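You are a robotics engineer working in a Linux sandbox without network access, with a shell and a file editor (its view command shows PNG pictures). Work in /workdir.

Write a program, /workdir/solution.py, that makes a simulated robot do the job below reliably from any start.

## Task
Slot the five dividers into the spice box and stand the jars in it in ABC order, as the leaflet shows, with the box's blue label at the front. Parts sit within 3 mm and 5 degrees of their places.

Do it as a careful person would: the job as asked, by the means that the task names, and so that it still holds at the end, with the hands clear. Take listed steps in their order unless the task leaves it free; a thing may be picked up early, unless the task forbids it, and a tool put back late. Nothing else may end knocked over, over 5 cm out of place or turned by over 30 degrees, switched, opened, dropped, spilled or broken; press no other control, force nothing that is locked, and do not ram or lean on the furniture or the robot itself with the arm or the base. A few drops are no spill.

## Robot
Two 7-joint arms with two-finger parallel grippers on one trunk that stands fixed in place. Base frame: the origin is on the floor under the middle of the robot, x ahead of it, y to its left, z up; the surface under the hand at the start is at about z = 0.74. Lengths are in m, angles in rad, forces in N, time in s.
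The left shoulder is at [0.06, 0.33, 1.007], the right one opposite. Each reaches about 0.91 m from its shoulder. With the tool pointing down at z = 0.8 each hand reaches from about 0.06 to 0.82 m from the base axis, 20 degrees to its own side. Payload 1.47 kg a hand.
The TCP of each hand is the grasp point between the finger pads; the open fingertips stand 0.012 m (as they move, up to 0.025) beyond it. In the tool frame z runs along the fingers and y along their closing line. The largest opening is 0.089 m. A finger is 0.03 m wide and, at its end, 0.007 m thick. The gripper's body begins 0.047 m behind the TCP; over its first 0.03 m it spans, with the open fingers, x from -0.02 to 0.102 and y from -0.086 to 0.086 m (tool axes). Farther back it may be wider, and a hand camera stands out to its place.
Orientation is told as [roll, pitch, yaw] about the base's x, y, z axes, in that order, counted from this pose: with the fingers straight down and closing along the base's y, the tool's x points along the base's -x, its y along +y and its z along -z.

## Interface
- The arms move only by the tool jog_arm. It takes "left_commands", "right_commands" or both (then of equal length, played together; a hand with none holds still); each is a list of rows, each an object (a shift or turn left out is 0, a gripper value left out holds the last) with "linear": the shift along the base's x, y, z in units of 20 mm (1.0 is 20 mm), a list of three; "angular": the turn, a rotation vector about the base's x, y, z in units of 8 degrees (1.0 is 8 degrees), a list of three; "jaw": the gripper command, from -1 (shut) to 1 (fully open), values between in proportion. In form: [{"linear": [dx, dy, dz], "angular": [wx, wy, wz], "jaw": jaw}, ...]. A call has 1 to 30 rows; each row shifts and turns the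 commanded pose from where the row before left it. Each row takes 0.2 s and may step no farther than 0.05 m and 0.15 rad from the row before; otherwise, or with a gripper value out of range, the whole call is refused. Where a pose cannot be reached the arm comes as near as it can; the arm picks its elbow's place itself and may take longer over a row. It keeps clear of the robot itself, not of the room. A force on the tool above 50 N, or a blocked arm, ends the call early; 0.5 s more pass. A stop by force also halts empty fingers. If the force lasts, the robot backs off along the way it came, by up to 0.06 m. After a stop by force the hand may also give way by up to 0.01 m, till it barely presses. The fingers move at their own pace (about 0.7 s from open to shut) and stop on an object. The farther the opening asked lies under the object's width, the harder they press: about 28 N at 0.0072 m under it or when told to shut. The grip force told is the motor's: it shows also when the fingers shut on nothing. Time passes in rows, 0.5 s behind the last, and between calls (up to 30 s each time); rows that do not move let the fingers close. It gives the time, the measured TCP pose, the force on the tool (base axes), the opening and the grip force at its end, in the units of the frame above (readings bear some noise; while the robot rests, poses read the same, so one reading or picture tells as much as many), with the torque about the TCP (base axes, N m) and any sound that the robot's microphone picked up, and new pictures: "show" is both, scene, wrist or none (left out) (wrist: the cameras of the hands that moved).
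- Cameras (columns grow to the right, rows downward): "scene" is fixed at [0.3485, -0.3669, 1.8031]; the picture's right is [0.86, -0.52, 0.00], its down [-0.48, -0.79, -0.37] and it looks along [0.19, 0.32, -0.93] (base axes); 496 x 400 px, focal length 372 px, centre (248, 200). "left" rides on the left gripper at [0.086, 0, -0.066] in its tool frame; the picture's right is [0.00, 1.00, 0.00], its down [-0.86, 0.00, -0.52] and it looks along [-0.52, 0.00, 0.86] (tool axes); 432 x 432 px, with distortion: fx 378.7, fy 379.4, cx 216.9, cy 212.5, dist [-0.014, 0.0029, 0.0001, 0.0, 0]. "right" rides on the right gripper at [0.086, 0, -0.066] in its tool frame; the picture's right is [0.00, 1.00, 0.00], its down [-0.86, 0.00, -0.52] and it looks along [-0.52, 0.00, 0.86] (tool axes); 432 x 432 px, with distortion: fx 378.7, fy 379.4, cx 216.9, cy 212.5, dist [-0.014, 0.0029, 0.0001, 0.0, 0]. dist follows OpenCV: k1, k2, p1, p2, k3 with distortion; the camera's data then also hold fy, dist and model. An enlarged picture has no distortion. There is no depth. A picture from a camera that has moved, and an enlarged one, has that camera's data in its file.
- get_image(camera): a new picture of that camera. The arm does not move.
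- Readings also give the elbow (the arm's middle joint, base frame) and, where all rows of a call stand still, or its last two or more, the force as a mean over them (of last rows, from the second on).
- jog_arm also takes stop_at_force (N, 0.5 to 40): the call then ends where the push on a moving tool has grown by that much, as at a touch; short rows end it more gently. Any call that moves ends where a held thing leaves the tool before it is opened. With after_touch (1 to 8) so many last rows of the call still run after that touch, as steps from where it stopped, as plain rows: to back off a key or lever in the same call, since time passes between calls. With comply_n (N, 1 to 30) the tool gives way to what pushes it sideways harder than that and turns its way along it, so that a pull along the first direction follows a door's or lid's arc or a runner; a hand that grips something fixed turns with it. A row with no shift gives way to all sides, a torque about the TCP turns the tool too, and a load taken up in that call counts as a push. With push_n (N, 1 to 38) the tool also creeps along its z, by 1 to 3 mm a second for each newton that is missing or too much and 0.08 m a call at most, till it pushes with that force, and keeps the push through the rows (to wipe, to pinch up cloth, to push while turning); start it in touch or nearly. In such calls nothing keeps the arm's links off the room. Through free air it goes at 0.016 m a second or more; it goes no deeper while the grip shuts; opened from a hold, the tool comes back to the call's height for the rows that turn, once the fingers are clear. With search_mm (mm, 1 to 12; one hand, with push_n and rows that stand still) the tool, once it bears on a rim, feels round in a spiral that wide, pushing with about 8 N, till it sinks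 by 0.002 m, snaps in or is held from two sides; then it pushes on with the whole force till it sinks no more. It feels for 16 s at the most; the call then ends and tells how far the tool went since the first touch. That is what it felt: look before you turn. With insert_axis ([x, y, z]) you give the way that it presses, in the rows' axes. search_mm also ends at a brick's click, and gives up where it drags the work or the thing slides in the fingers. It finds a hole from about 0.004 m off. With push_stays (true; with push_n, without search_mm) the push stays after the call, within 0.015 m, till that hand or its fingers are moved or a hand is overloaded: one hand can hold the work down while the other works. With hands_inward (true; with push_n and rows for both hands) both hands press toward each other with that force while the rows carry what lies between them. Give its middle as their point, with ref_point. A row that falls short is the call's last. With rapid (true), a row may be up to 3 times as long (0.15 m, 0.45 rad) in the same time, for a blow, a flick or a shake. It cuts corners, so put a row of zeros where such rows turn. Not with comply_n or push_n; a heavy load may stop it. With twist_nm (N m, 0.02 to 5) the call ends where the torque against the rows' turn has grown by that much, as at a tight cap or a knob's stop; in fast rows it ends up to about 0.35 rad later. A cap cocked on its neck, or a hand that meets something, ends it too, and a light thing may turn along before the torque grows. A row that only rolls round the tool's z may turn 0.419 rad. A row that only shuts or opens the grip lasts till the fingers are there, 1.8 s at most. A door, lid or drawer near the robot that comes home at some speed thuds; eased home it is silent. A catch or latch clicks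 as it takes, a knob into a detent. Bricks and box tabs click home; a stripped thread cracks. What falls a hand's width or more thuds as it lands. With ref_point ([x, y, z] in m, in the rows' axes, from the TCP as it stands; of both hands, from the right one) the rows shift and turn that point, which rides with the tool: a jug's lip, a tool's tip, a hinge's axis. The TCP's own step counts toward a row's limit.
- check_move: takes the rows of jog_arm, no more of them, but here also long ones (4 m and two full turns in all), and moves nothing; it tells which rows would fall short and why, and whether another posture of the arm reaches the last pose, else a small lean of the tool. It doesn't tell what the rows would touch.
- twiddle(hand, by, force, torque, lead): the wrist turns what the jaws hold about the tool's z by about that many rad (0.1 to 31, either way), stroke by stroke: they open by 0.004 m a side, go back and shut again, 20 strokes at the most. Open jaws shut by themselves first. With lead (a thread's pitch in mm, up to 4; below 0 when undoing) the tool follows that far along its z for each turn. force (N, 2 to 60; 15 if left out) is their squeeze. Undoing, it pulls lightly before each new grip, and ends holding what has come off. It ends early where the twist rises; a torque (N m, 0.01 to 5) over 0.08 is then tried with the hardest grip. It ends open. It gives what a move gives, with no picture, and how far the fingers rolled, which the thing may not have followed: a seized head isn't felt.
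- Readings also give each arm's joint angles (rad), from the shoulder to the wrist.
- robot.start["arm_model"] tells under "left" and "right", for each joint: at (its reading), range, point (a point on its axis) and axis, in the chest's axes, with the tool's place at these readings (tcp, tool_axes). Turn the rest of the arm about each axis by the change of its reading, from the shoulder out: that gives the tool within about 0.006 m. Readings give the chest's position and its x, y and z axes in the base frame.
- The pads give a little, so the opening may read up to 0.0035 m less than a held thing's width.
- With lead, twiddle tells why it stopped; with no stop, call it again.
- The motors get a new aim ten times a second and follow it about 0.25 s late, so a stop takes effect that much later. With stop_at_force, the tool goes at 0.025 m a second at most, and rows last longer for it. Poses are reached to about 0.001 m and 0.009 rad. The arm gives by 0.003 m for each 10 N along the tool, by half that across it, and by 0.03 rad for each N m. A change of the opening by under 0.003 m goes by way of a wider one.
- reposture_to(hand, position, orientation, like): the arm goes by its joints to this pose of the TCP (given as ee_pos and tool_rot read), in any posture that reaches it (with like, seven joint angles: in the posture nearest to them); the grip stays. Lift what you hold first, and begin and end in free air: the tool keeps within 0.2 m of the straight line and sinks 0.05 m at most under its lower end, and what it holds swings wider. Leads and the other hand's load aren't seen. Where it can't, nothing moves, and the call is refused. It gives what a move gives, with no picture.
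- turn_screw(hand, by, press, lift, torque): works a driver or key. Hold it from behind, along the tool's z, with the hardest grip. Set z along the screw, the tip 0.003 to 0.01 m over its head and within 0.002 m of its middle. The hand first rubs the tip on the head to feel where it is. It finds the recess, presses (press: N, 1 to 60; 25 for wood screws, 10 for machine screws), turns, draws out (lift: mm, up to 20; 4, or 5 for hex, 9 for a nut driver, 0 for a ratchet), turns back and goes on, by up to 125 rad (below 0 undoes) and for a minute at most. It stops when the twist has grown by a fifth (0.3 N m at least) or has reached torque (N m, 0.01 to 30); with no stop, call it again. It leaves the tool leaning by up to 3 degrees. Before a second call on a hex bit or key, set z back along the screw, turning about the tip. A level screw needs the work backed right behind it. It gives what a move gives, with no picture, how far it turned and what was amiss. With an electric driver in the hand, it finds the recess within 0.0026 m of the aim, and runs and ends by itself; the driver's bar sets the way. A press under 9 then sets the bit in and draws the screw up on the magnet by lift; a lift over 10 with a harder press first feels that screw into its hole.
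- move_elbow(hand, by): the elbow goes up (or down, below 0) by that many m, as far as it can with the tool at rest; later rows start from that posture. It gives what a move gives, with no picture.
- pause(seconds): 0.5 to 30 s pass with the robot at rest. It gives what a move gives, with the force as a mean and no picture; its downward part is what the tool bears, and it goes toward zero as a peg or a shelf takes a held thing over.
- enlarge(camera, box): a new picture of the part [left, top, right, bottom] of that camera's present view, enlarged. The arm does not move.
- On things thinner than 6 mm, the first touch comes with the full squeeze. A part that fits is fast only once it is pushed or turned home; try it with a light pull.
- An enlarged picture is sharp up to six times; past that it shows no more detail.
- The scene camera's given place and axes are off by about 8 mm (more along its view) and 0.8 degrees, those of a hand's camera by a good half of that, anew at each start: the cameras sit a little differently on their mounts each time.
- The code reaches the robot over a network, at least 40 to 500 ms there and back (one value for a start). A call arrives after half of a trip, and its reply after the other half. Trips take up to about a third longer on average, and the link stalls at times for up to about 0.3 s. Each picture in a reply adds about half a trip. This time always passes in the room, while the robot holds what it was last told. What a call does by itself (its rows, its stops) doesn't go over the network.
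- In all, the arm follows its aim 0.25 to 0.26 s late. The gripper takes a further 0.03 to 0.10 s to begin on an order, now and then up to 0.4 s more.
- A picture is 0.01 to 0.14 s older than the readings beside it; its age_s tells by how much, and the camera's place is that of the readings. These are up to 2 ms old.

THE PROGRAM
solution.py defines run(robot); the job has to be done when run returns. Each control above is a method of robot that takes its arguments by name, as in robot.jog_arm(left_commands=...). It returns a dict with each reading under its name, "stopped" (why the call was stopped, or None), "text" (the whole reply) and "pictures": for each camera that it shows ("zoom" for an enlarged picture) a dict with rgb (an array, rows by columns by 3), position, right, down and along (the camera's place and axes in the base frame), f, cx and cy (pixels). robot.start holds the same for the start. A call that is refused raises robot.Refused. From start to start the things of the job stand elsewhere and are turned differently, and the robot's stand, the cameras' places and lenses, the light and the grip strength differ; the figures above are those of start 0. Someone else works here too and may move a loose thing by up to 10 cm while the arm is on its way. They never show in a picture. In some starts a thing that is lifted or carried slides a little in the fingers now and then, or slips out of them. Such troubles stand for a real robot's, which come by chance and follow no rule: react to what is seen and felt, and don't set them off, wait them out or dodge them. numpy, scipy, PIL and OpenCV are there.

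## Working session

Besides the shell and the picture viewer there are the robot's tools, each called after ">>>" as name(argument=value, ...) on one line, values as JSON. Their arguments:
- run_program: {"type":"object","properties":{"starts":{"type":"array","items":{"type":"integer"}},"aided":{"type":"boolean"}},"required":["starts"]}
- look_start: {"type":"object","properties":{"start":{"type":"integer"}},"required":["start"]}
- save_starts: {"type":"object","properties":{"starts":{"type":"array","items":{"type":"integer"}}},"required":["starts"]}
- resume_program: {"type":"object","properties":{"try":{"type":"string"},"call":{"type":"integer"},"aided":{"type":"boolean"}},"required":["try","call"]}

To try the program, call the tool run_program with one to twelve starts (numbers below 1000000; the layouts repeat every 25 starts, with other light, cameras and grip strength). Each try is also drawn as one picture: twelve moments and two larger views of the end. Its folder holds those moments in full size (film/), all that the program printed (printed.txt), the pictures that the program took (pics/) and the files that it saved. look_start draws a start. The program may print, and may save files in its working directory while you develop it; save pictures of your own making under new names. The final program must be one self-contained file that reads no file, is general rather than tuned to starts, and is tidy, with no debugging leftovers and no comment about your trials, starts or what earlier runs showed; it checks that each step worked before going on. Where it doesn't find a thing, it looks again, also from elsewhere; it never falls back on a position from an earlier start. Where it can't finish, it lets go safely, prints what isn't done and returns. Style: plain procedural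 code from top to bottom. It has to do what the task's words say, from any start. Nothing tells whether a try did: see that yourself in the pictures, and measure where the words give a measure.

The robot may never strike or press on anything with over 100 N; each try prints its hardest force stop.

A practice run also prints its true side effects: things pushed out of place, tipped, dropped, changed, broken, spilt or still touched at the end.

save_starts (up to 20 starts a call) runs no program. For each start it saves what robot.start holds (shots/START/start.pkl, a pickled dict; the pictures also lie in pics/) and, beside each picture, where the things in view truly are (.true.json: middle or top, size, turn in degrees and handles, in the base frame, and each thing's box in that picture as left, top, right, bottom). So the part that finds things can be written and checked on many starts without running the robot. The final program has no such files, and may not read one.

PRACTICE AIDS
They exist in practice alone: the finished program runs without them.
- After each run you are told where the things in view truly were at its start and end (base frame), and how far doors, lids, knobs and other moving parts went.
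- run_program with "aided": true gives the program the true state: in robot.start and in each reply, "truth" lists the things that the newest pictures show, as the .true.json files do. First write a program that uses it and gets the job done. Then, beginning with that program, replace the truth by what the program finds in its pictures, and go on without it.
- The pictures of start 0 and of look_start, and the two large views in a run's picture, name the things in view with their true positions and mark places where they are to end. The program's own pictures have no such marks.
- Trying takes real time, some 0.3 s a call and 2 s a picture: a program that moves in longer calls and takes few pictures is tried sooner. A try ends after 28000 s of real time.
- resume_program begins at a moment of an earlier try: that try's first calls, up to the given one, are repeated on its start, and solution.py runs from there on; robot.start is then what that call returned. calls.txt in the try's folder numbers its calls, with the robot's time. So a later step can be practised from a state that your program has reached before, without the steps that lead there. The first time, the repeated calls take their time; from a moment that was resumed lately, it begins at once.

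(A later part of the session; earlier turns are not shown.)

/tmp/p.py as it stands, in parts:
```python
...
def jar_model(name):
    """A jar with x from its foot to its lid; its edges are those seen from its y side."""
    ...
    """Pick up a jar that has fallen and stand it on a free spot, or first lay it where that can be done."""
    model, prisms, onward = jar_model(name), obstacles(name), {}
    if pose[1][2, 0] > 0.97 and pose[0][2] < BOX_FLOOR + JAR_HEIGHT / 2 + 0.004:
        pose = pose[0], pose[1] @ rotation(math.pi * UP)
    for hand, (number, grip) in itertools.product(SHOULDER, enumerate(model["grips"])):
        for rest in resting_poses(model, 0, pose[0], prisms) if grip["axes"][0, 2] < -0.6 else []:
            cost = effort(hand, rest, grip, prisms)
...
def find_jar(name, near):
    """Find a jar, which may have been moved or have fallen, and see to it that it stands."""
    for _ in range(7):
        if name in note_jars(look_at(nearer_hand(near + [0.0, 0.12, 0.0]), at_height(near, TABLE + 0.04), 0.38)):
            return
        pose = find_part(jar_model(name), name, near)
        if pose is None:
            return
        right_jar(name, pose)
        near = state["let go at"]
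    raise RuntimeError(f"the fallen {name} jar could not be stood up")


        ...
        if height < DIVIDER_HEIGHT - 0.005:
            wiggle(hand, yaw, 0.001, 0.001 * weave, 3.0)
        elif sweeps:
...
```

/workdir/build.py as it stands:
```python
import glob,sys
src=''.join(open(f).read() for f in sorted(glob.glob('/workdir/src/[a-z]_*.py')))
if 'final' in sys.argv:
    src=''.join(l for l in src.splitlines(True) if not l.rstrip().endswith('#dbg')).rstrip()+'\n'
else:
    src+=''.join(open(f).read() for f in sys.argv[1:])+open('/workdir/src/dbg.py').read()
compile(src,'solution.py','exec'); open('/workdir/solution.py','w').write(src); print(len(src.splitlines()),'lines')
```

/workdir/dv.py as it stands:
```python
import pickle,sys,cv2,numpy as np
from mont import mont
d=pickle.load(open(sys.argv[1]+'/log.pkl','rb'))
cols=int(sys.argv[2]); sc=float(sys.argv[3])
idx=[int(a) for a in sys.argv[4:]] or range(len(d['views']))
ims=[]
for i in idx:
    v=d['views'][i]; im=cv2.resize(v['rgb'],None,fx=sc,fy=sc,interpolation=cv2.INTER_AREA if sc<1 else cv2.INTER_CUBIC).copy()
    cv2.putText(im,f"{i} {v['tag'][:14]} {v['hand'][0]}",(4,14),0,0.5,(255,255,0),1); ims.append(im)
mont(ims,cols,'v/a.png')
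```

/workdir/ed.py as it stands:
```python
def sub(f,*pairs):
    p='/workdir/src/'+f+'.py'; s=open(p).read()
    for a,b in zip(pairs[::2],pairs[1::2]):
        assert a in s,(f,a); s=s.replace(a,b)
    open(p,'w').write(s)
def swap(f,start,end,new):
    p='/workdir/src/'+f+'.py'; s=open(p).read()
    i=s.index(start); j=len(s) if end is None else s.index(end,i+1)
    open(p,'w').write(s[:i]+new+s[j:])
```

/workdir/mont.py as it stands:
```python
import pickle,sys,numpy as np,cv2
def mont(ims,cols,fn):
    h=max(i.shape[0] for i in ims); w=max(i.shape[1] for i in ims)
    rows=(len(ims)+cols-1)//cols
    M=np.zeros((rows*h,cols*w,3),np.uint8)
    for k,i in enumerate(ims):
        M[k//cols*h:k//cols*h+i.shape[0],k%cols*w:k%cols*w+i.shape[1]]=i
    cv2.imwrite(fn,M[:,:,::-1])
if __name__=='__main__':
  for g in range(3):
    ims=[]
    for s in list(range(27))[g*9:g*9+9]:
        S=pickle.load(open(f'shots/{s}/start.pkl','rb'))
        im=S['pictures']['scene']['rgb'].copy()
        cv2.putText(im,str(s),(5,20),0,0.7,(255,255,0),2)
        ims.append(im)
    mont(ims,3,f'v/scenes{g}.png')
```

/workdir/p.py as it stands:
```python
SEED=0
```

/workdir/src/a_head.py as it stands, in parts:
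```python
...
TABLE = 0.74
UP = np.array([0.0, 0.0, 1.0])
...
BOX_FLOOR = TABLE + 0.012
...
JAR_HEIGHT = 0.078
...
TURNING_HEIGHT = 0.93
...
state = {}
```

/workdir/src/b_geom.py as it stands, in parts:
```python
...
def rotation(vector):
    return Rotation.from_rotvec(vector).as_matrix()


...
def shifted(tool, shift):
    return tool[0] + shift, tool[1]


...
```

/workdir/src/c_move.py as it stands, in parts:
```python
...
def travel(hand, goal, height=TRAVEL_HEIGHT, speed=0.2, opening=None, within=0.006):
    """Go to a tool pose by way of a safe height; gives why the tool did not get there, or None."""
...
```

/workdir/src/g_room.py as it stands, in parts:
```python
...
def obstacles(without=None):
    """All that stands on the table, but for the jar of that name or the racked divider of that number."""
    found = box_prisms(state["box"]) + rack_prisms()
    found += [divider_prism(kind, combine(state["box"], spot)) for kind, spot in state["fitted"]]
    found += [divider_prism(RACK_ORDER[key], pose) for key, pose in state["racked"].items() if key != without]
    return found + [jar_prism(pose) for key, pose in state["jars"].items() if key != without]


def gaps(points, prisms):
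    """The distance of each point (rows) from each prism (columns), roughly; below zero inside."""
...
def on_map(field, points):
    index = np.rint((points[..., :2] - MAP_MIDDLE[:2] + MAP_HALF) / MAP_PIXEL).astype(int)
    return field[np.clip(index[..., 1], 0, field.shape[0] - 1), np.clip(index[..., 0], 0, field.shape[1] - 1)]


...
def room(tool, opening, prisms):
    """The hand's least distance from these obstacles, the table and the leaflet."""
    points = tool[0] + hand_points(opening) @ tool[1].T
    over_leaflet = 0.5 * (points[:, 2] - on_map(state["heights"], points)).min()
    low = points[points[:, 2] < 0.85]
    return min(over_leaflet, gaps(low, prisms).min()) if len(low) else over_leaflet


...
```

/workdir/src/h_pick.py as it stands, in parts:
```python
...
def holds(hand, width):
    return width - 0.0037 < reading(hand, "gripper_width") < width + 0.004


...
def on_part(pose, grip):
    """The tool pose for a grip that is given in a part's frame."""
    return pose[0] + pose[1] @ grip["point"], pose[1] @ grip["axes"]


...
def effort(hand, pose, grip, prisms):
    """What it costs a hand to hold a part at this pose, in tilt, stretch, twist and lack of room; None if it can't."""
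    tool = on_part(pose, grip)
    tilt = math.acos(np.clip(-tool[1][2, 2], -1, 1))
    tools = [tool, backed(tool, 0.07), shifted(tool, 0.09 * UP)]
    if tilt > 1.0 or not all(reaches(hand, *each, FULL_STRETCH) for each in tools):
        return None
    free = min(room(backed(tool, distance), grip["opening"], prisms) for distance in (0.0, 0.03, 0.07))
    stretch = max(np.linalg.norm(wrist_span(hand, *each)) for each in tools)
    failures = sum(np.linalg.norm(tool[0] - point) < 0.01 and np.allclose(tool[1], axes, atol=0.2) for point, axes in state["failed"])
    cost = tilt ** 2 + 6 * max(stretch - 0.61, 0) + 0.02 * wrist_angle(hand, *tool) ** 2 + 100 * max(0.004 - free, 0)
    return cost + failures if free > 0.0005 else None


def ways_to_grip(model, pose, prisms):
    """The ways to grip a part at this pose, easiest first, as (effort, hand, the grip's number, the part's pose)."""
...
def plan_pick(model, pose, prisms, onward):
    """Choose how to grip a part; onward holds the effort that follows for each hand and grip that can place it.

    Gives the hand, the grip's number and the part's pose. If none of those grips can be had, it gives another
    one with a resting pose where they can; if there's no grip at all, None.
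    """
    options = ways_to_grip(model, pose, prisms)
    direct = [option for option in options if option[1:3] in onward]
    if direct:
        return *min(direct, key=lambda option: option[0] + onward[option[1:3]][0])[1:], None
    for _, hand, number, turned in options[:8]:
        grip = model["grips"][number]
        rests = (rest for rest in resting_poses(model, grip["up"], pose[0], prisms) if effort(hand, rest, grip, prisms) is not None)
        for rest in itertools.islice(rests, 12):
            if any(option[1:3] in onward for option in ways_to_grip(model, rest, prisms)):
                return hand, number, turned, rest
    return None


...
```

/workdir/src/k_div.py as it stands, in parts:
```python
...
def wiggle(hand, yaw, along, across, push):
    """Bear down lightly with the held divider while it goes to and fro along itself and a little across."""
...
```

```bash
cd /workdir && grep -v -E "settle|straighten|lowered|\] box |\] set |stood|hover|gripped" runs/027_start403/notes.txt | cut -c1-170 | tail -n +9
```

```text
[97 c38 v15] slide [ 0.574 -0.116 -1.686] [ 0.455 -0.08  -1.571] 12 right [-0.    -0.09   0.795] []
[126 c51 v19] divider 1 [ 0.6149 -0.3887 -1.7752] [ 0.1 -0.1  0. ]
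[126 c51 v19] move divider right 0 0.0 2  
[185 c74 v22] pressed [-1.  -1.2]
[192 c78 v24] divider 3 [ 0.6936 -0.4047 -1.7756] [ 0.5  0.1 -0.4]
[192 c78 v24] move divider right 0 0.0 2  
[208 c87 v26] DROP right 0.0046 [ 0.484 -0.151  0.882] 0.0001
[208 c87 v26] NOT IN 0.0001 [ 0.4844 -0.1511  0.8821]
[213 c88 v26] put down [ 0.5 -0.7 90.3] 0.0001
[236 c100 v30]   TRUE [0.526, -0.228, 0.786] 90 -90.0 err [ 215.4 -219.1   25.3]
[236 c100 v30] located long divider [ 0.64 -0.56  0.  ] 0.24 (array([ 0.741, -0.447,  0.811]), array([-0.46,  0.22, -0.86]))
[257 c106 v33]   TRUE [0.526, -0.228, 0.786] 90 -90.0 err [ 150.8 -252.2  -25.8]
[257 c106 v33] located long divider [ 0.58 -0.6   0.  ] 0.2 (array([ 0.677, -0.48 ,  0.76 ]), array([ 0.  ,  0.97, -0.25]))
[274 c112 v36]   TRUE [0.526, -0.228, 0.786] 90 -90.0 err [ 242.  -190.2    7.6]
[274 c112 v36] located long divider [ 0.78 -0.6   0.  ] 0.22 (array([ 0.768, -0.418,  0.794]), array([-0.3 , -0.1 , -0.95]))
[295 c118 v39]   TRUE [0.526, -0.228, 0.786] 90 -90.0 err [-1.3  0.7 -0.9]
[295 c118 v39] located long divider [ 0.58 -0.4   0.  ] 0.49 (array([ 0.525, -0.227,  0.785]), array([-0.37,  0.93,  0.01]))
[316 c124 v42]   TRUE [0.526, -0.228, 0.786] 90 -90.0 err [-0.8  0.2  0.5]
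[316 c124 v42] located long divider [ 0.52 -0.23  0.79] 0.66 (array([ 0.525, -0.228,  0.786]), array([ 0.37, -0.93, -0.02]))
[338 c132 v45]   TRUE [0.526, -0.228, 0.786] 90 -90.0 err [  72.9 -225.1  -17.8]
[338 c132 v45] located long divider [ 0.78 -0.4   0.  ] 0.3 (array([ 0.599, -0.453,  0.768]), array([-0.08, -0.47, -0.88]))
[357 c138 v48]   TRUE [0.526, -0.228, 0.786] 90 -90.0 err [-115.7 -559.7  -25.7]
[357 c138 v48] located long divider [ 0.38 -0.6   0.  ] 0.18 (array([ 0.41 , -0.788,  0.76 ]), array([0.  , 0.16, 0.99]))
[378 c144 v51]   TRUE [0.526, -0.228, 0.786] 90 -90.0 err [  40.1 -106.4  -26.3]
[378 c144 v51] located long divider [ 0.38 -0.4   0.  ] 0.36 (array([ 0.566, -0.334,  0.76 ]), array([ 0.  , -0.34, -0.94]))
[399 c150 v54]   TRUE [0.485, -0.083, 0.772] 0 -91.0 err [ 69.1 -14.2 -11.8]
[399 c150 v54] located long divider [ 0.58 -0.2   0.  ] 0.47 (array([ 0.554, -0.097,  0.76 ]), array([-0.  ,  0.08,  1.  ]))
[426 c158 v57]   TRUE [0.485, -0.083, 0.772] 0 -91.0 err [-95.3  15.3 -12.6]
[426 c158 v57] located long divider [ 0.55 -0.1   0.76] 0.42 (array([ 0.39 , -0.068,  0.759]), array([ 0.  , -0.39,  0.92]))
[442 c164 v60]   TRUE [0.526, -0.228, 0.786] 90 -90.0 err [337.2 -29.6 -16.5]
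[442 c164 v60] located long divider [ 0.78 -0.2   0.  ] 0.31 (array([ 0.863, -0.258,  0.769]), array([ 0.08,  0.16, -0.98]))
[463 c170 v63]   TRUE [0.485, -0.083, 0.772] 0 -91.0 err [-99.1  21.4   7. ]
[463 c170 v63] located long divider [ 0.38 -0.2   0.  ] 0.31 (array([ 0.386, -0.062,  0.779]), array([-0.02, -0.01, -1.  ]))
[487 c177 v66]   TRUE [0.485, -0.083, 0.772] 0 -91.0 err [25.3 21.9  3.3]
[487 c177 v66] located long divider [0.58 0.   0.  ] 0.37 (array([ 0.51 , -0.061,  0.775]), array([-0.08, -0.19,  0.98]))
[504 c183 v69]   TRUE [0.526, -0.228, 0.786] 90 -90.0 err [316.7 112.8 -20. ]
[504 c183 v69] located long divider [0.78 0.   0.  ] 0.34 (array([ 0.843, -0.115,  0.766]), array([ 0.02,  0.19, -0.98]))
[524 c189 v72]   TRUE [0.485, -0.083, 0.772] 0 -91.0 err [-100.7   18.    -3.2]
[524 c189 v72] located long divider [0.38 0.   0.  ] 0.32 (array([ 0.384, -0.065,  0.769]), array([-0.07,  0.04,  1.  ]))
[550 c197 v75]   TRUE [0.485, -0.083, 0.772] 0 -91.0 err [ 73.4 409.2  25.7]
[550 c197 v75] located long divider [0.58 0.2  0.  ] 0.22 (array([0.558, 0.326, 0.798]), array([ 0.08, -0.99,  0.08]))
[567 c203 v78]   TRUE [0.485, -0.083, 0.772] 0 -91.0 err [110.2 316.7  37. ]
[567 c203 v78] located long divider [0.78 0.2  0.  ] 0.18 (array([0.595, 0.234, 0.809]), array([-0.08, -1.  , -0.  ]))
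[567 c203 v78] move divider right 53 -0.06 1  handover
[615 c220 v81] handed 0.0052 [-0.2, -0.8, 0.3] 0.0398 [0.0, 0.2, -0.4]
[711 c243 v83] NOT IN 0.0054 [ 0.4262 -0.0834  0.8166]
[724 c247 v83] put down [1.5 0.7 0.3] 0.0048
[749 c259 v87]   TRUE [0.423, 0.342, 0.76] 0 30.0 err [0.1 0.1 0.4]
[749 c259 v87] located long divider [0.42 0.34 0.  ] 0.86 (array([0.423, 0.342, 0.76 ]), array([ 0.  , -0.01,  1.  ]))
[749 c259 v87] move divider left 0 0.0 2  
[801 c281 v90]   travel missed left [ 0.426 -0.171  0.835] 0.0644 [3.058, -1.229, -1.592, 1.63, -1.227, 1.524, -0.052]
[817 c287 v90] pressed [-0.8 -1.1]
[830 c292 v92] divider 0 [ 0.5758 -0.3807 -1.775 ] [ 0.1 -0.2  0.2]
[830 c292 v92] move divider right 0 0.0 2  
[842 c301 v94] DROP right 0.0049 [ 0.576 -0.38   0.822] 0.0
[842 c301 v94] LOST short divider 0.0 [0.00048331 0.00031359 0.0324    ]
[859 c311 v98]   TRUE [0.576, -0.381, 0.766] 0 -101.0 err [-1.4  0.3 -0.4]
[859 c311 v98] located short divider [ 0.58 -0.38  0.  ] 0.8 (array([ 0.575, -0.381,  0.766]), array([-0.01,  0.03, -1.  ]))
[859 c311 v98] move divider right 0 0.0 2  
[886 c320 v100] DROP right 0.0048 [ 0.494 -0.133  0.882] 0.0
[886 c320 v100] NOT IN 0.0 [ 0.4935 -0.1327  0.8816]
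[890 c321 v100] put down [ 1.9 -1.8 91.5] 0.0
[907 c331 v104]   TRUE [0.504, -0.278, 0.742] 90 -158.0 err [-0.4  0.5  0.9]
[907 c331 v104] located short divider [ 0.5  -0.38  0.  ] 0.93 (array([ 0.504, -0.278,  0.743]), array([ 0.  , -1.  ,  0.01]))
[928 c337 v107]   TRUE [0.504, -0.278, 0.742] 90 -158.0 err [-0.2  0.4  1.7]
[928 c337 v107] located short divider [ 0.5  -0.28  0.74] 0.96 (array([ 0.504, -0.278,  0.744]), array([ 0.01, -1.  ,  0.  ]))
[928 c337 v107] move divider right 49 -0.06 1  handover
[971 c357 v110] handed 0.0053 [0.2, 0.6, 0.1] 0.0399 [-0.7, -1.1, 1.7]
[1015 c374 v112] pressed [-1.  -0.8]
[1028 c379 v114] divider 2 [ 0.6539 -0.397  -1.7724] [-0.1 -0.3  2.8]
[1028 c379 v114] move divider right 0 0.0 2  
[1044 c388 v116] DROP right 0.0046 [ 0.486 -0.131  0.881] 0.0
[1044 c388 v116] NOT IN 0.0 [ 0.4862 -0.1311  0.8814]
[1047 c389 v116] put down [-0.5  0.9 90. ] 0.0
[1064 c399 v120]   TRUE [0.513, -0.169, 0.794] 90 -153.0 err [-0.6  0.7  1.6]
[1064 c399 v120] located short divider [ 0.62 -0.26  0.  ] 0.72 (array([ 0.512, -0.168,  0.796]), array([-0.  ,  1.  , -0.01]))
[1084 c405 v123]   TRUE [0.513, -0.169, 0.794] 90 -153.0 err [-0.5  0.7  0.9]
[1084 c405 v123] located short divider [ 0.51 -0.17  0.8 ] 0.78 (array([ 0.512, -0.168,  0.795]), array([-0.  , -1.  , -0.04]))
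[1084 c405 v123] move divider left 42 0.06 1  handover
[1138 c426 v126] handed 0.0051 [0.2, -0.9, -0.5] 0.0395 [-0.2, -1.1, -0.2]
[1184 c445 v128] pressed [-0.6 -0.7]
[1191 c449 v130] divider 4 [ 0.732  -0.413  -1.7719] [-0.3  0.   3.3]
[1191 c449 v130] move divider right 0 0.0 2  
[1237 c469 v133] pressed [-0.6 -0.6]
[1249 c474 v135] take anise left [ 0.645  0.242 -1.382] -19.0 0.0 {'anise': 0.91} [-0.5 -0.8 -1.2]
[1260 c480 v135] DROP left 0.0422 [0.616 0.187 0.911] 0.0001
[1260 c480 v135] LOST in carry anise 0.0001 [0.6161 0.1869 0.911 ]
[1267 c486 v137] take anise left [ 0.646  0.24  -1.277] -13.0 0.0 {'anise': 0.92} [ 0.2 -0.6  0.7]
[1294 c503 v140] take basil left [ 0.73   0.145 -2.071] 31.0 0.0 {'basil': 0.92} [ 0.2 -0.3 -2.5]
[1320 c517 v143] take chilli left [ 0.431  0.227 -1.338] -47.0 0.0 {'chilli': 0.93} [ 0.6 -0.3  1.3]
[1346 c533 v146] take dill left [ 0.631  0.072 -1.327] -46.0 0.0 {'dill': 0.92} [ 0.1 -0.7  1.3]
[1358 c539 v146] DROP left 0.0424 [ 0.514 -0.156  0.916] 0.0
[1358 c539 v146] LOST in carry dill 0.0 [ 0.514  -0.1556  0.9159]
[1387 c552 v150]   TRUE [0.608, -0.102, 0.762] 90 -98.0 err [-0.8  0.4 -0.1]
[1387 c552 v150] located dill jar [ 0.51 -0.16  0.  ] 0.83 (array([ 0.607, -0.102,  0.762]), array([ 0.01,  0.86, -0.51]))
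[1408 c558 v153]   TRUE [0.608, -0.102, 0.762] 90 -98.0 err [-0.8  0.4 -0.5]
[1408 c558 v153] located dill jar [ 0.61 -0.1   0.76] 0.85 (array([ 0.607, -0.102,  0.762]), array([-0.  ,  0.57, -0.82]))
[1408 c558 v153] right jar dill right 10 [-1. -5.] False
[1443 c570 v155] put down [1.4 1.  0.1] 0.0424
[1475 c582 v159]   TRUE [0.617, -0.099, 0.762] 90 0.0 err [-0.   0.4 -0.2]
[1475 c582 v159] located dill jar [ 0.62 -0.07  0.  ] 0.83 (array([ 0.617, -0.099,  0.762]), array([ 0.01, -0.98, -0.2 ]))
[1475 c582 v159] right jar dill left 7 [ -2. -38.] True
[1501 c591 v161]   STOP jog_arm stopped in row 11 (left hand): the held thing left the tool; the commanded pose is now the measured one
[1505 c591 v161] LOST dill jar 0.0002 [0.0006842  0.00044227 0.08943074]
[1528 c600 v163] take dill right [ 0.616 -0.101 -0.625] -6.0 0.0 {'dill': 0.91} [-0.2 -0.9 -1. ]
[1551 c615 v165] aside fennel ('left', array([ 0.68 ,  0.34 , -2.205]))
[1560 c618 v166] take fennel left [ 0.849  0.227 -1.705] -8.0 30.0 {'fennel': 0.78} [-0.2 -0.3 -2.4]
[1583 c631 v169] take fennel left [ 0.681  0.34  -2.203] -36.0 0.0 {'fennel': 0.92} [-0.1 -0.   1.2]
[1611 c648 v172] take ginger left [ 0.519  0.083 -2.027] -71.0 0.0 {'ginger': 0.82, 'thyme': 0.91} [ 0.1 -0.4  7. ]
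[1619 c652 v172] DROP left 0.0429 [0.518 0.081 0.898] 0.0001
[1619 c652 v172] LOST ginger 0.0001 [-0.00139913 -0.00116989  0.0835    ]
[1628 c658 v174] take ginger left [ 0.519  0.08  -2.022] -71.0 0.0 {'ginger': 0.82, 'thyme': 0.91} [0.1 0.1 5.9]
[1655 c675 v177] take mace left [ 0.558  0.328 -1.4  ] -125.0 0.0 {'mace': 0.85} [ 0.5 -0.4  0.5]
[1662 c680 v177]   STOP jog_arm stopped in row 11 (left hand): the held thing left the tool; the commanded pose is now the measured one
[1665 c680 v177] LOST in carry mace 0.0002 [0.5013 0.0964 0.9124]
[1678 c686 v179] take mace left [ 0.498  0.198 -1.844] -151.0 0.0 {'thyme': 0.9, 'mace': 0.83, 'nutmeg': 0.9} [ 0.5 -0.1  3.7]
[1706 c703 v182] take nutmeg left [ 0.569  0.226 -2.104] -76.0 0.0 {'nutmeg': 0.92} [0.  0.3 4.5]
[1734 c720 v185] take nutmeg left [ 0.453 -0.168 -1.584] -136.0 0.0 {'nutmeg': 0.88, 'chilli': 0.9} [ 0.3  0.5 -5.7]
[1742 c725 v185] DROP left 0.0426 [ 0.453 -0.168  0.855] 0.0
[1742 c725 v185] LOST nutmeg 0.0 [-0.00013558 -0.00058701  0.0281    ]
[1755 c730 v186] aside pepper ('left', array([ 0.64 ,  0.06 , -1.785]))
[1764 c733 v187] take pepper left [ 0.767  0.026 -1.785] -27.0 15.0 {'pepper': 0.93} [ 0.1 -0.1  5.1]
[1788 c748 v190] take pepper left [ 0.64   0.061 -1.78 ] -42.0 0.0 {'pepper': 0.94} [ 0.1  0.2 -4. ]
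[1813 c763 v193] take salt left [ 0.635  0.152 -1.992] -69.0 0.0 {'salt': 0.88} [0.2 0.3 2. ]
[1840 c780 v196] take thyme left [ 0.465  0.153 -1.611] -47.0 0.0 {'thyme': 0.89} [ 0.2 -0.1  5.9]
[1866 c795 v199] take thyme left [ 0.396 -0.109 -1.665] -140.0 0.0 {'thyme': 0.93, 'ginger': 0.87} [ 0.6 -0.1 -0.8]
[1890 c810 v202] take turmeric left [ 0.728  0.264 -1.899] -64.0 0.0 {'turmeric': 0.86} [0.4 0.2 2.3]
[1917 c826 v205] final [] 2.1
[1922 c827 v205] real time 1305
```

```bash
cd /workdir && grep -E "^\[(5[6-9][0-9]|6[0-9][0-9]|7[0-9][0-9]|8[01][0-9]|9[2-9][0-9]|10[01][0-9]|1[01][0-9][0-9]) " runs/027_start403/notes.txt | grep -v -E "TRUE|located" | cut -c1-170 | head -120; python dv.py runs/027_start403 4 0.75 79 80 81 82 83 108 109 110 111 112 124 125
```

```text
[567 c203 v78] move divider right 53 -0.06 1  handover
[585 c206 v79]   hover long divider 0.41 -0.4
[589 c207 v79]   settle right 0 [-1.2  1.7  2. ] [-0.01 -0.08 -0.06]
[590 c208 v79]   settle right 1 [ 0.1 -0.3 -1.7] [-0.06 -0.08 -0.06]
[590 c209 v79]   settle right 2 [-0.1 -0.3  0.7] [-0.06 -0.08 -0.06]
[594 c211 v79] gripped 0.0398 [-0.6  1.1  9.7] [0.3, 0.0, -0.5] [0.0, -0.05, 0.0]
[601 c214 v80]   settle right 0 [ 0.  -0.2  0.8] [-0.05  0.02 -0.12]
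[613 c218 v81]   settle left 0 [ 1.3 -1.  -1.4] [-0.11  0.08  0.34]
[614 c219 v81]   settle left 1 [ 0.1 -0.4  0.3] [ 0.08 -0.28 -0.17]
[615 c220 v81] handed 0.0052 [-0.2, -0.8, 0.3] 0.0398 [0.0, 0.2, -0.4]
[628 c227 v83]   settle left 0 [-0.3  0.6  2.4] [0.12 0.11 0.06]
[629 c228 v83]   settle left 1 [ 0.6 -0.6 -0.5] [0.12 0.11 0.06]
[630 c229 v83]   settle left 2 [-1.  -0.  -0.4] [-0.12 -0.06 -0.34]
[633 c231 v83] lowered [ 1.2 -1.1 39.9] [ 0.17  0.11 -0.29] [0.7, -1.2, -0.8] [-0.04, -0.01, 0.01]
[639 c232 v83] lowered [ 1.  -1.1 36.4] [-0.11  0.12 -0.24] [0.0, 0.2, 2.3] [-0.16, 0.0, -0.01]
[646 c233 v83] lowered [ 1.2 -1.  33.8] [ 0.    0.11 -0.24] [0.3, -0.3, 0.1] [-0.1, 0.04, -0.03]
[652 c234 v83] lowered [ 1.2 -0.8 20.8] [-0.11  0.12 -0.24] [0.4, -0.3, 1.3] [-0.14, -0.02, -0.05]
[659 c235 v83] lowered [ 1.4 -1.2 20.6] [ 0.    0.11 -0.35] [1.6, -0.2, 3.2] [-0.08, -0.02, -0.06]
[665 c236 v83] lowered [ 1.1 -1.3 20.6] [ 0.11 -0.   -0.35] [1.2, -0.6, 2.8] [-0.04, -0.06, -0.06]
[672 c237 v83] lowered [ 1.1 -1.3 20.6] [ 0.11 -0.   -0.35] [1.1, -0.3, 3.3] [-0.01, -0.04, -0.08]
[678 c238 v83] lowered [ 1.1 -1.3 20.6] [ 0.11 -0.   -0.35] [0.2, 0.0, 2.9] [-0.01, -0.04, -0.07]
[685 c239 v83] lowered [ 1.1 -1.3 20.6] [ 0.11 -0.   -0.35] [0.0, -0.2, 3.3] [-0.02, -0.05, -0.11]
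[692 c240 v83] lowered [ 1.  -1.1 20.5] [ 0.12  0.11 -0.35] [-0.8, 2.3, 4.6] [-0.06, 0.06, -0.04]
[698 c241 v83] lowered [ 1.  -1.1 20.5] [ 0.11 -0.   -0.29] [0.6, 0.8, 2.0] [-0.01, 0.01, 0.04]
[705 c242 v83] lowered [ 1.3 -1.2 20.6] [ 0.11 -0.   -0.35] [0.7, -0.1, 3.8] [0.01, -0.02, -0.04]
[711 c243 v83] NOT IN 0.0054 [ 0.4262 -0.0834  0.8166]
[721 c245 v83]   settle left 0 [0.8 0.2 1.5] [ 0.4  -0.23 -0.29]
[722 c246 v83]   settle left 1 [0.2 0.1 0.2] [-0.3   0.29  0.06]
[724 c247 v83] put down [1.5 0.7 0.3] 0.0048
[735 c252 v84] box right [-0.1  0.4 -0.8]
[749 c259 v87] move divider left 0 0.0 2  
[761 c261 v88]   hover long divider 0.6 -0.1
[765 c262 v88]   settle left 0 [0.6 0.6 2.2] [-0.18 -0.01  0.3 ]
[766 c263 v88]   settle left 1 [ 0.6  0.5 -0.4] [-0.18 -0.01  0.3 ]
[767 c264 v88]   settle left 2 [ 0.3 -0.8 -0.5] [-0.18 -0.01 -0.21]
[768 c266 v88] gripped 0.0052 [ 0.1  0.6 -0.1] [0.5, -0.3, 0.0] [-0.04, 0.0, -0.01]
[778 c271 v90]   settle left 0 [ 0.1  0.9 -2. ] [ 0.2  -0.29 -0.21]
[779 c272 v90]   settle left 1 [-0.7  0.3  0.1] [-0.48 -0.11 -0.15]
[780 c273 v90]   settle left 2 [ 0.1 -0.4 -0. ] [-0.08  0.12  0.31]
[781 c274 v90] lowered [-1.2 -0.5 39.4] [ 0.08 -0.12 -0.31] [0.5, 0.2, 0.5] [0.01, 0.02, -0.02]
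[788 c275 v90] lowered [-1.5  0.2 34.7] [-0.09 -0.23 -0.19] [0.4, 0.0, 0.0] [0.03, 0.01, 0.0]
[794 c276 v90] lowered [-1.3 -0.5  0.5] [-0.21 -0.17 -0.31] [-0.1, 1.7, 4.0] [-0.05, -0.01, 0.0]
[800 c279 v90]   settle left 0 [ -1.3 -53.7 -35.3] [ 0.51 -0.12  0.02]
[800 c280 v90]   settle left 1 [ -1.1 -53.7 -35.6] [ 0.51 -0.12  0.13]
[801 c281 v90]   travel missed left [ 0.426 -0.171  0.835] 0.0644 [3.058, -1.229, -1.592, 1.63, -1.227, 1.524, -0.052]
[801 c281 v90]   straighten left [3.058, -1.229, -1.592, 1.63, -1.227, 1.524, -0.052]
[806 c283 v90]   straightened left [0.232, -0.113, -0.047, 1.927, -0.007, 1.323, 0.185]
[817 c287 v90] pressed [-0.8 -1.1]
[928 c337 v107] move divider right 49 -0.06 1  handover
[942 c339 v107]   settle right 0 [-1.2 -6.4 -0.4] [ 0.14 -0.    0.4 ]
[943 c340 v107]   settle right 1 [-0.3  1.6  0.2] [-0.23 -0.16 -0.12]
[943 c341 v108]   hover short divider 0.55 -0.5
[946 c342 v108]   settle right 0 [1.4 2.2 1.4] [-0.29 -0.31 -0.23]
[947 c343 v108]   settle right 1 [-0.4 -0.1 -0. ] [ 0.25  0.04 -0.23]
[951 c346 v108] gripped 0.0399 [-0.8  0.7  4.7] [-0.3, -0.8, 0.8] [0.01, -0.01, 0.02]
[958 c349 v109]   settle right 0 [-0.4 -1.6 -1.6] [0.14 0.04 0.06]
[959 c350 v109]   settle right 1 [-0.   0.7  1.2] [0.14 0.04 0.06]
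[960 c351 v109]   settle right 2 [-0.   0.9  0.4] [-0.32 -0.25  0.02]
[968 c355 v110]   settle left 0 [ 0.4  1.5 -0.5] [-0.08  0.    0.21]
[970 c356 v110]   settle left 1 [ 0.  -0.1  0.8] [-0.08  0.    0.21]
[971 c357 v110] handed 0.0053 [0.2, 0.6, 0.1] 0.0399 [-0.7, -1.1, 1.7]
[982 c364 v112]   settle left 0 [-0.1 -0.3  0.6] [0.12 0.11 0.05]
[984 c365 v112] lowered [-0.1 -0.7 37.7] [-0.12 -0.11 -0.05] [1.3, 0.0, -0.1] [-0.05, -0.03, -0.03]
[990 c366 v112] lowered [-0.1 -0.3 34. ] [-0.12 -0.23 -0.05] [0.9, 0.7, 0.4] [0.02, -0.01, 0.0]
[997 c367 v112] lowered [-0.2 -0.7  5.4] [-0.12 -0.11  0.07] [1.0, -1.2, 0.4] [-0.04, 0.01, 0.05]
[1004 c368 v112] lowered [-0.3 -0.6 -0.9] [-0.12 -0.11  0.07] [0.8, -0.1, 2.9] [-0.02, 0.01, 0.04]
[1015 c374 v112] pressed [-1.  -0.8]
[1024 c377 v113] box right [ 0.3 -0.   0.5]
[1028 c379 v114] divider 2 [ 0.6539 -0.397  -1.7724] [-0.1 -0.3  2.8]
[1028 c379 v114] move divider right 0 0.0 2  
[1031 c381 v115]   hover short divider 0.42 0.3
[1034 c382 v115]   settle right 0 [ 0.8 -0.9 -0.6] [0.05 0.22 0.15]
[1035 c383 v115]   settle right 1 [ 0.3 -0.1 -0.5] [0.05 0.22 0.15]
[1037 c384 v115] gripped 0.0046 [-0.  -0.1 -0.7] [-0.3, -0.7, 0.4] [0.01, 0.0, -0.02]
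[1044 c388 v116] DROP right 0.0046 [ 0.486 -0.131  0.881] 0.0
[1044 c388 v116] NOT IN 0.0 [ 0.4862 -0.1311  0.8814]
[1047 c389 v116] put down [-0.5  0.9 90. ] 0.0
[1052 c393 v117] box right [-0.3 -0.3 -0.3]
[1084 c405 v123] move divider left 42 0.06 1  handover
[1084 c405 v123]   straighten right [-1.408, -0.222, 1.595, 1.819, 0.045, 1.237, 1.14]
[1097 c407 v123]   straightened right [0.201, -0.11, -0.023, 1.923, 0.0, 1.328, 0.178]
[1107 c410 v124]   hover short divider 0.52 -0.5
[1110 c411 v124]   settle left 0 [ 2.1 -2.2  0.9] [ 0.03  0.21 -0.05]
[1111 c412 v124]   settle left 1 [-0.5 -0.2 -0.3] [ 0.13  0.27 -0.11]
[1115 c414 v124] gripped 0.0395 [-1.1  0.   8.9] [0.2, 0.5, 0.9] [-0.02, 0.01, 0.01]
[1124 c417 v125]   settle left 0 [-0.3  0.8 -1.4] [ 0.09 -0.07  0.04]
[1125 c418 v125]   settle left 1 [ 0.2  0.  -1.2] [0.09 0.05 0.04]
[1126 c419 v125]   settle left 2 [-0.8 -0.3  0.9] [0.09 0.05 0.04]
[1134 c423 v126]   settle right 0 [-1.3  0.2  1. ] [-0.21 -0.   -0.09]
[1136 c424 v126]   settle right 1 [ 1.1 -0.3 -0.2] [ 0.19 -0.11  0.09]
[1136 c425 v126]   settle right 2 [-0.2  0.5 -0. ] [ 0.19 -0.11  0.09]
[1138 c426 v126] handed 0.0051 [0.2, -0.9, -0.5] 0.0395 [-0.2, -1.1, -0.2]
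[1149 c433 v128]   settle right 0 [-0.5  0.   0.9] [ 0.12  0.11 -0.06]
[1150 c434 v128]   settle right 1 [ 0.4  0.5 -1.2] [0.12 0.11 0.06]
[1151 c435 v128]   settle right 2 [-0.7  0.1  0.1] [-0.29 -0.11  0.06]
[1152 c436 v128] lowered [-0.6  0.5 41.1] [0.29 0.17 0.06] [0.3, 0.1, -0.5] [0.02, 0.04, -0.01]
[1159 c437 v128] lowered [-0.5  0.6 34. ] [ 0.29  0.22 -0.06] [2.1, -0.1, 0.4] [0.0, -0.02, -0.04]
[1166 c438 v128] lowered [-0.5  0.2  3. ] [0.29 0.11 0.17] [2.5, -0.2, 0.4] [-0.02, -0.01, 0.04]
[1172 c439 v128] lowered [-1.  -0.2  1.7] [ 0.29 -0.01 -0.06] [-0.4, 1.1, 2.3] [0.01, -0.12, 0.01]
[1184 c445 v128] pressed [-0.6 -0.7]
[1187 c447 v129] box right [-1.4  0.3 -1. ]
[1191 c449 v130] divider 4 [ 0.732  -0.413  -1.7719] [-0.3  0.   3.3]
[1191 c449 v130] move divider right 0 0.0 2  
[1194 c451 v131]   hover short divider 0.43 -0.3
[1198 c452 v131]   settle right 0 [1.3 1.8 0.3] [ 0.11 -0.02  0.06]
[1199 c453 v131]   settle right 1 [-0.2 -0.4  0.1] [ 0.22 -0.05  0.06]
```

View /workdir/v/a.png

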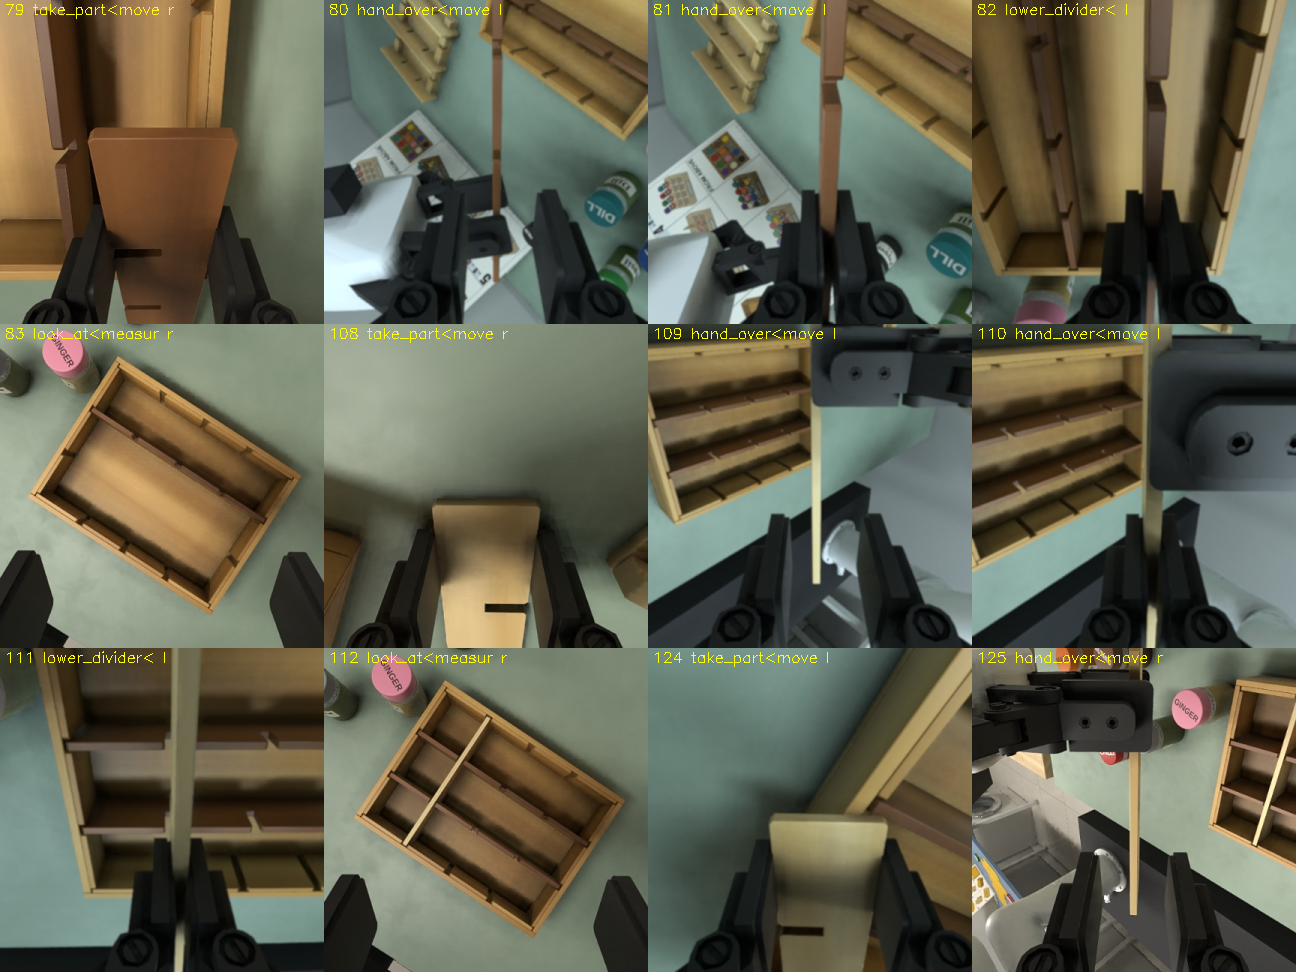

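```bash
cd /workdir && PYTHONPATH=/workdir python - <<'E'
from ed import *
sub('h_pick','''        tool = on_part(pose, grip)
        stopped = travel(hand, shifted(tool, 0.09 * UP), TURNING_HEIGHT, 0.15)
        if not holds(hand, grip["width"]):
            break
        if not stopped:
''','''        tool = on_part(pose, grip)
        if holds(hand, grip["width"]) and not travel(hand, shifted(tool, 0.09 * UP), TURNING_HEIGHT, 0.15):
''','''        for rest in itertools.islice(rests, 12):
            if any(option[1:3] in onward for option in ways_to_grip(model, rest, prisms)):
                return hand, number, turned, rest
''','''        following = [(option[0] + onward[option[1:3]][0], rest) for rest in itertools.islice(rests, 0, 50, 5)
                     for option in ways_to_grip(model, rest, prisms) if option[1:3] in onward]
        if following:
            return hand, number, turned, min(following, key=lambda way: way[0])[1]
''')
sub('g_room','''    over_leaflet = 0.5 * (points[:, 2] - on_map(state["heights"], points)).min()
    low = points[points[:, 2] < 0.85]
    return min(over_leaflet, gaps(low, prisms).min()) if len(low) else over_leaflet
''','''    ground = on_map(state["heights"], points)
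    over_ground = ((points[:, 2] - ground) * np.where(ground > TABLE, 0.5, 1.0)).min()
    low = points[points[:, 2] < 0.85]
    return min(over_ground, gaps(low, prisms).min()) if len(low) else over_ground
''')
sub('i_jars','''    model, prisms, onward = jar_model(name), obstacles(name), {}
    if pose[1][2, 0] > 0.97 and pose[0][2] < BOX_FLOOR + JAR_HEIGHT / 2 + 0.004:
        pose = pose[0], pose[1] @ rotation(math.pi * UP)
''','''    model, prisms, onward = jar_model(name), obstacles(name), {}
    pose = pose[0], pose[1] @ rotation([math.atan2(pose[1][2, 2], pose[1][2, 1]), 0.0, 0.0])
    if pose[1][2, 0] > 0.97 and pose[0][2] < BOX_FLOOR + JAR_HEIGHT / 2 + 0.004:
        pose = pose[0], pose[1] @ rotation(math.pi * UP)
''','for _ in range(7):','for _ in range(10):')
sub('k_div','wiggle(hand, yaw, 0.001, 0.001 * weave, 3.0)','wiggle(hand, yaw, 0.001, 0.001 * weave, 3.0 if before - height > 0.0005 else 7.0)')
E
cat > summ.py <<'E'
import sys,glob,re
for f in sorted(glob.glob(f'/workdir/runs/{sys.argv[1]}*/notes.txt')):
    L=open(f).read().splitlines(); c=lambda w:sum(w in l for l in L)
    print(f.split('/')[-2],{w:c(w) for w in ('DROP right','DROP left','left the tool','LOST','NOT IN','handed','NO HAND','right jar','make room','located','missed','REFUSED') if c(w)},'|',L[-2][:110],'|',L[-1][-15:])
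    for l in L:
        if 'STOP' in l and 'left the tool' not in l or 'NO HAND' in l or 'Not done' in l: print('    ',l[:170])
E
echo "SEED=1" > p.py; python build.py p.py x4.py
```

```text
1882 lines
```

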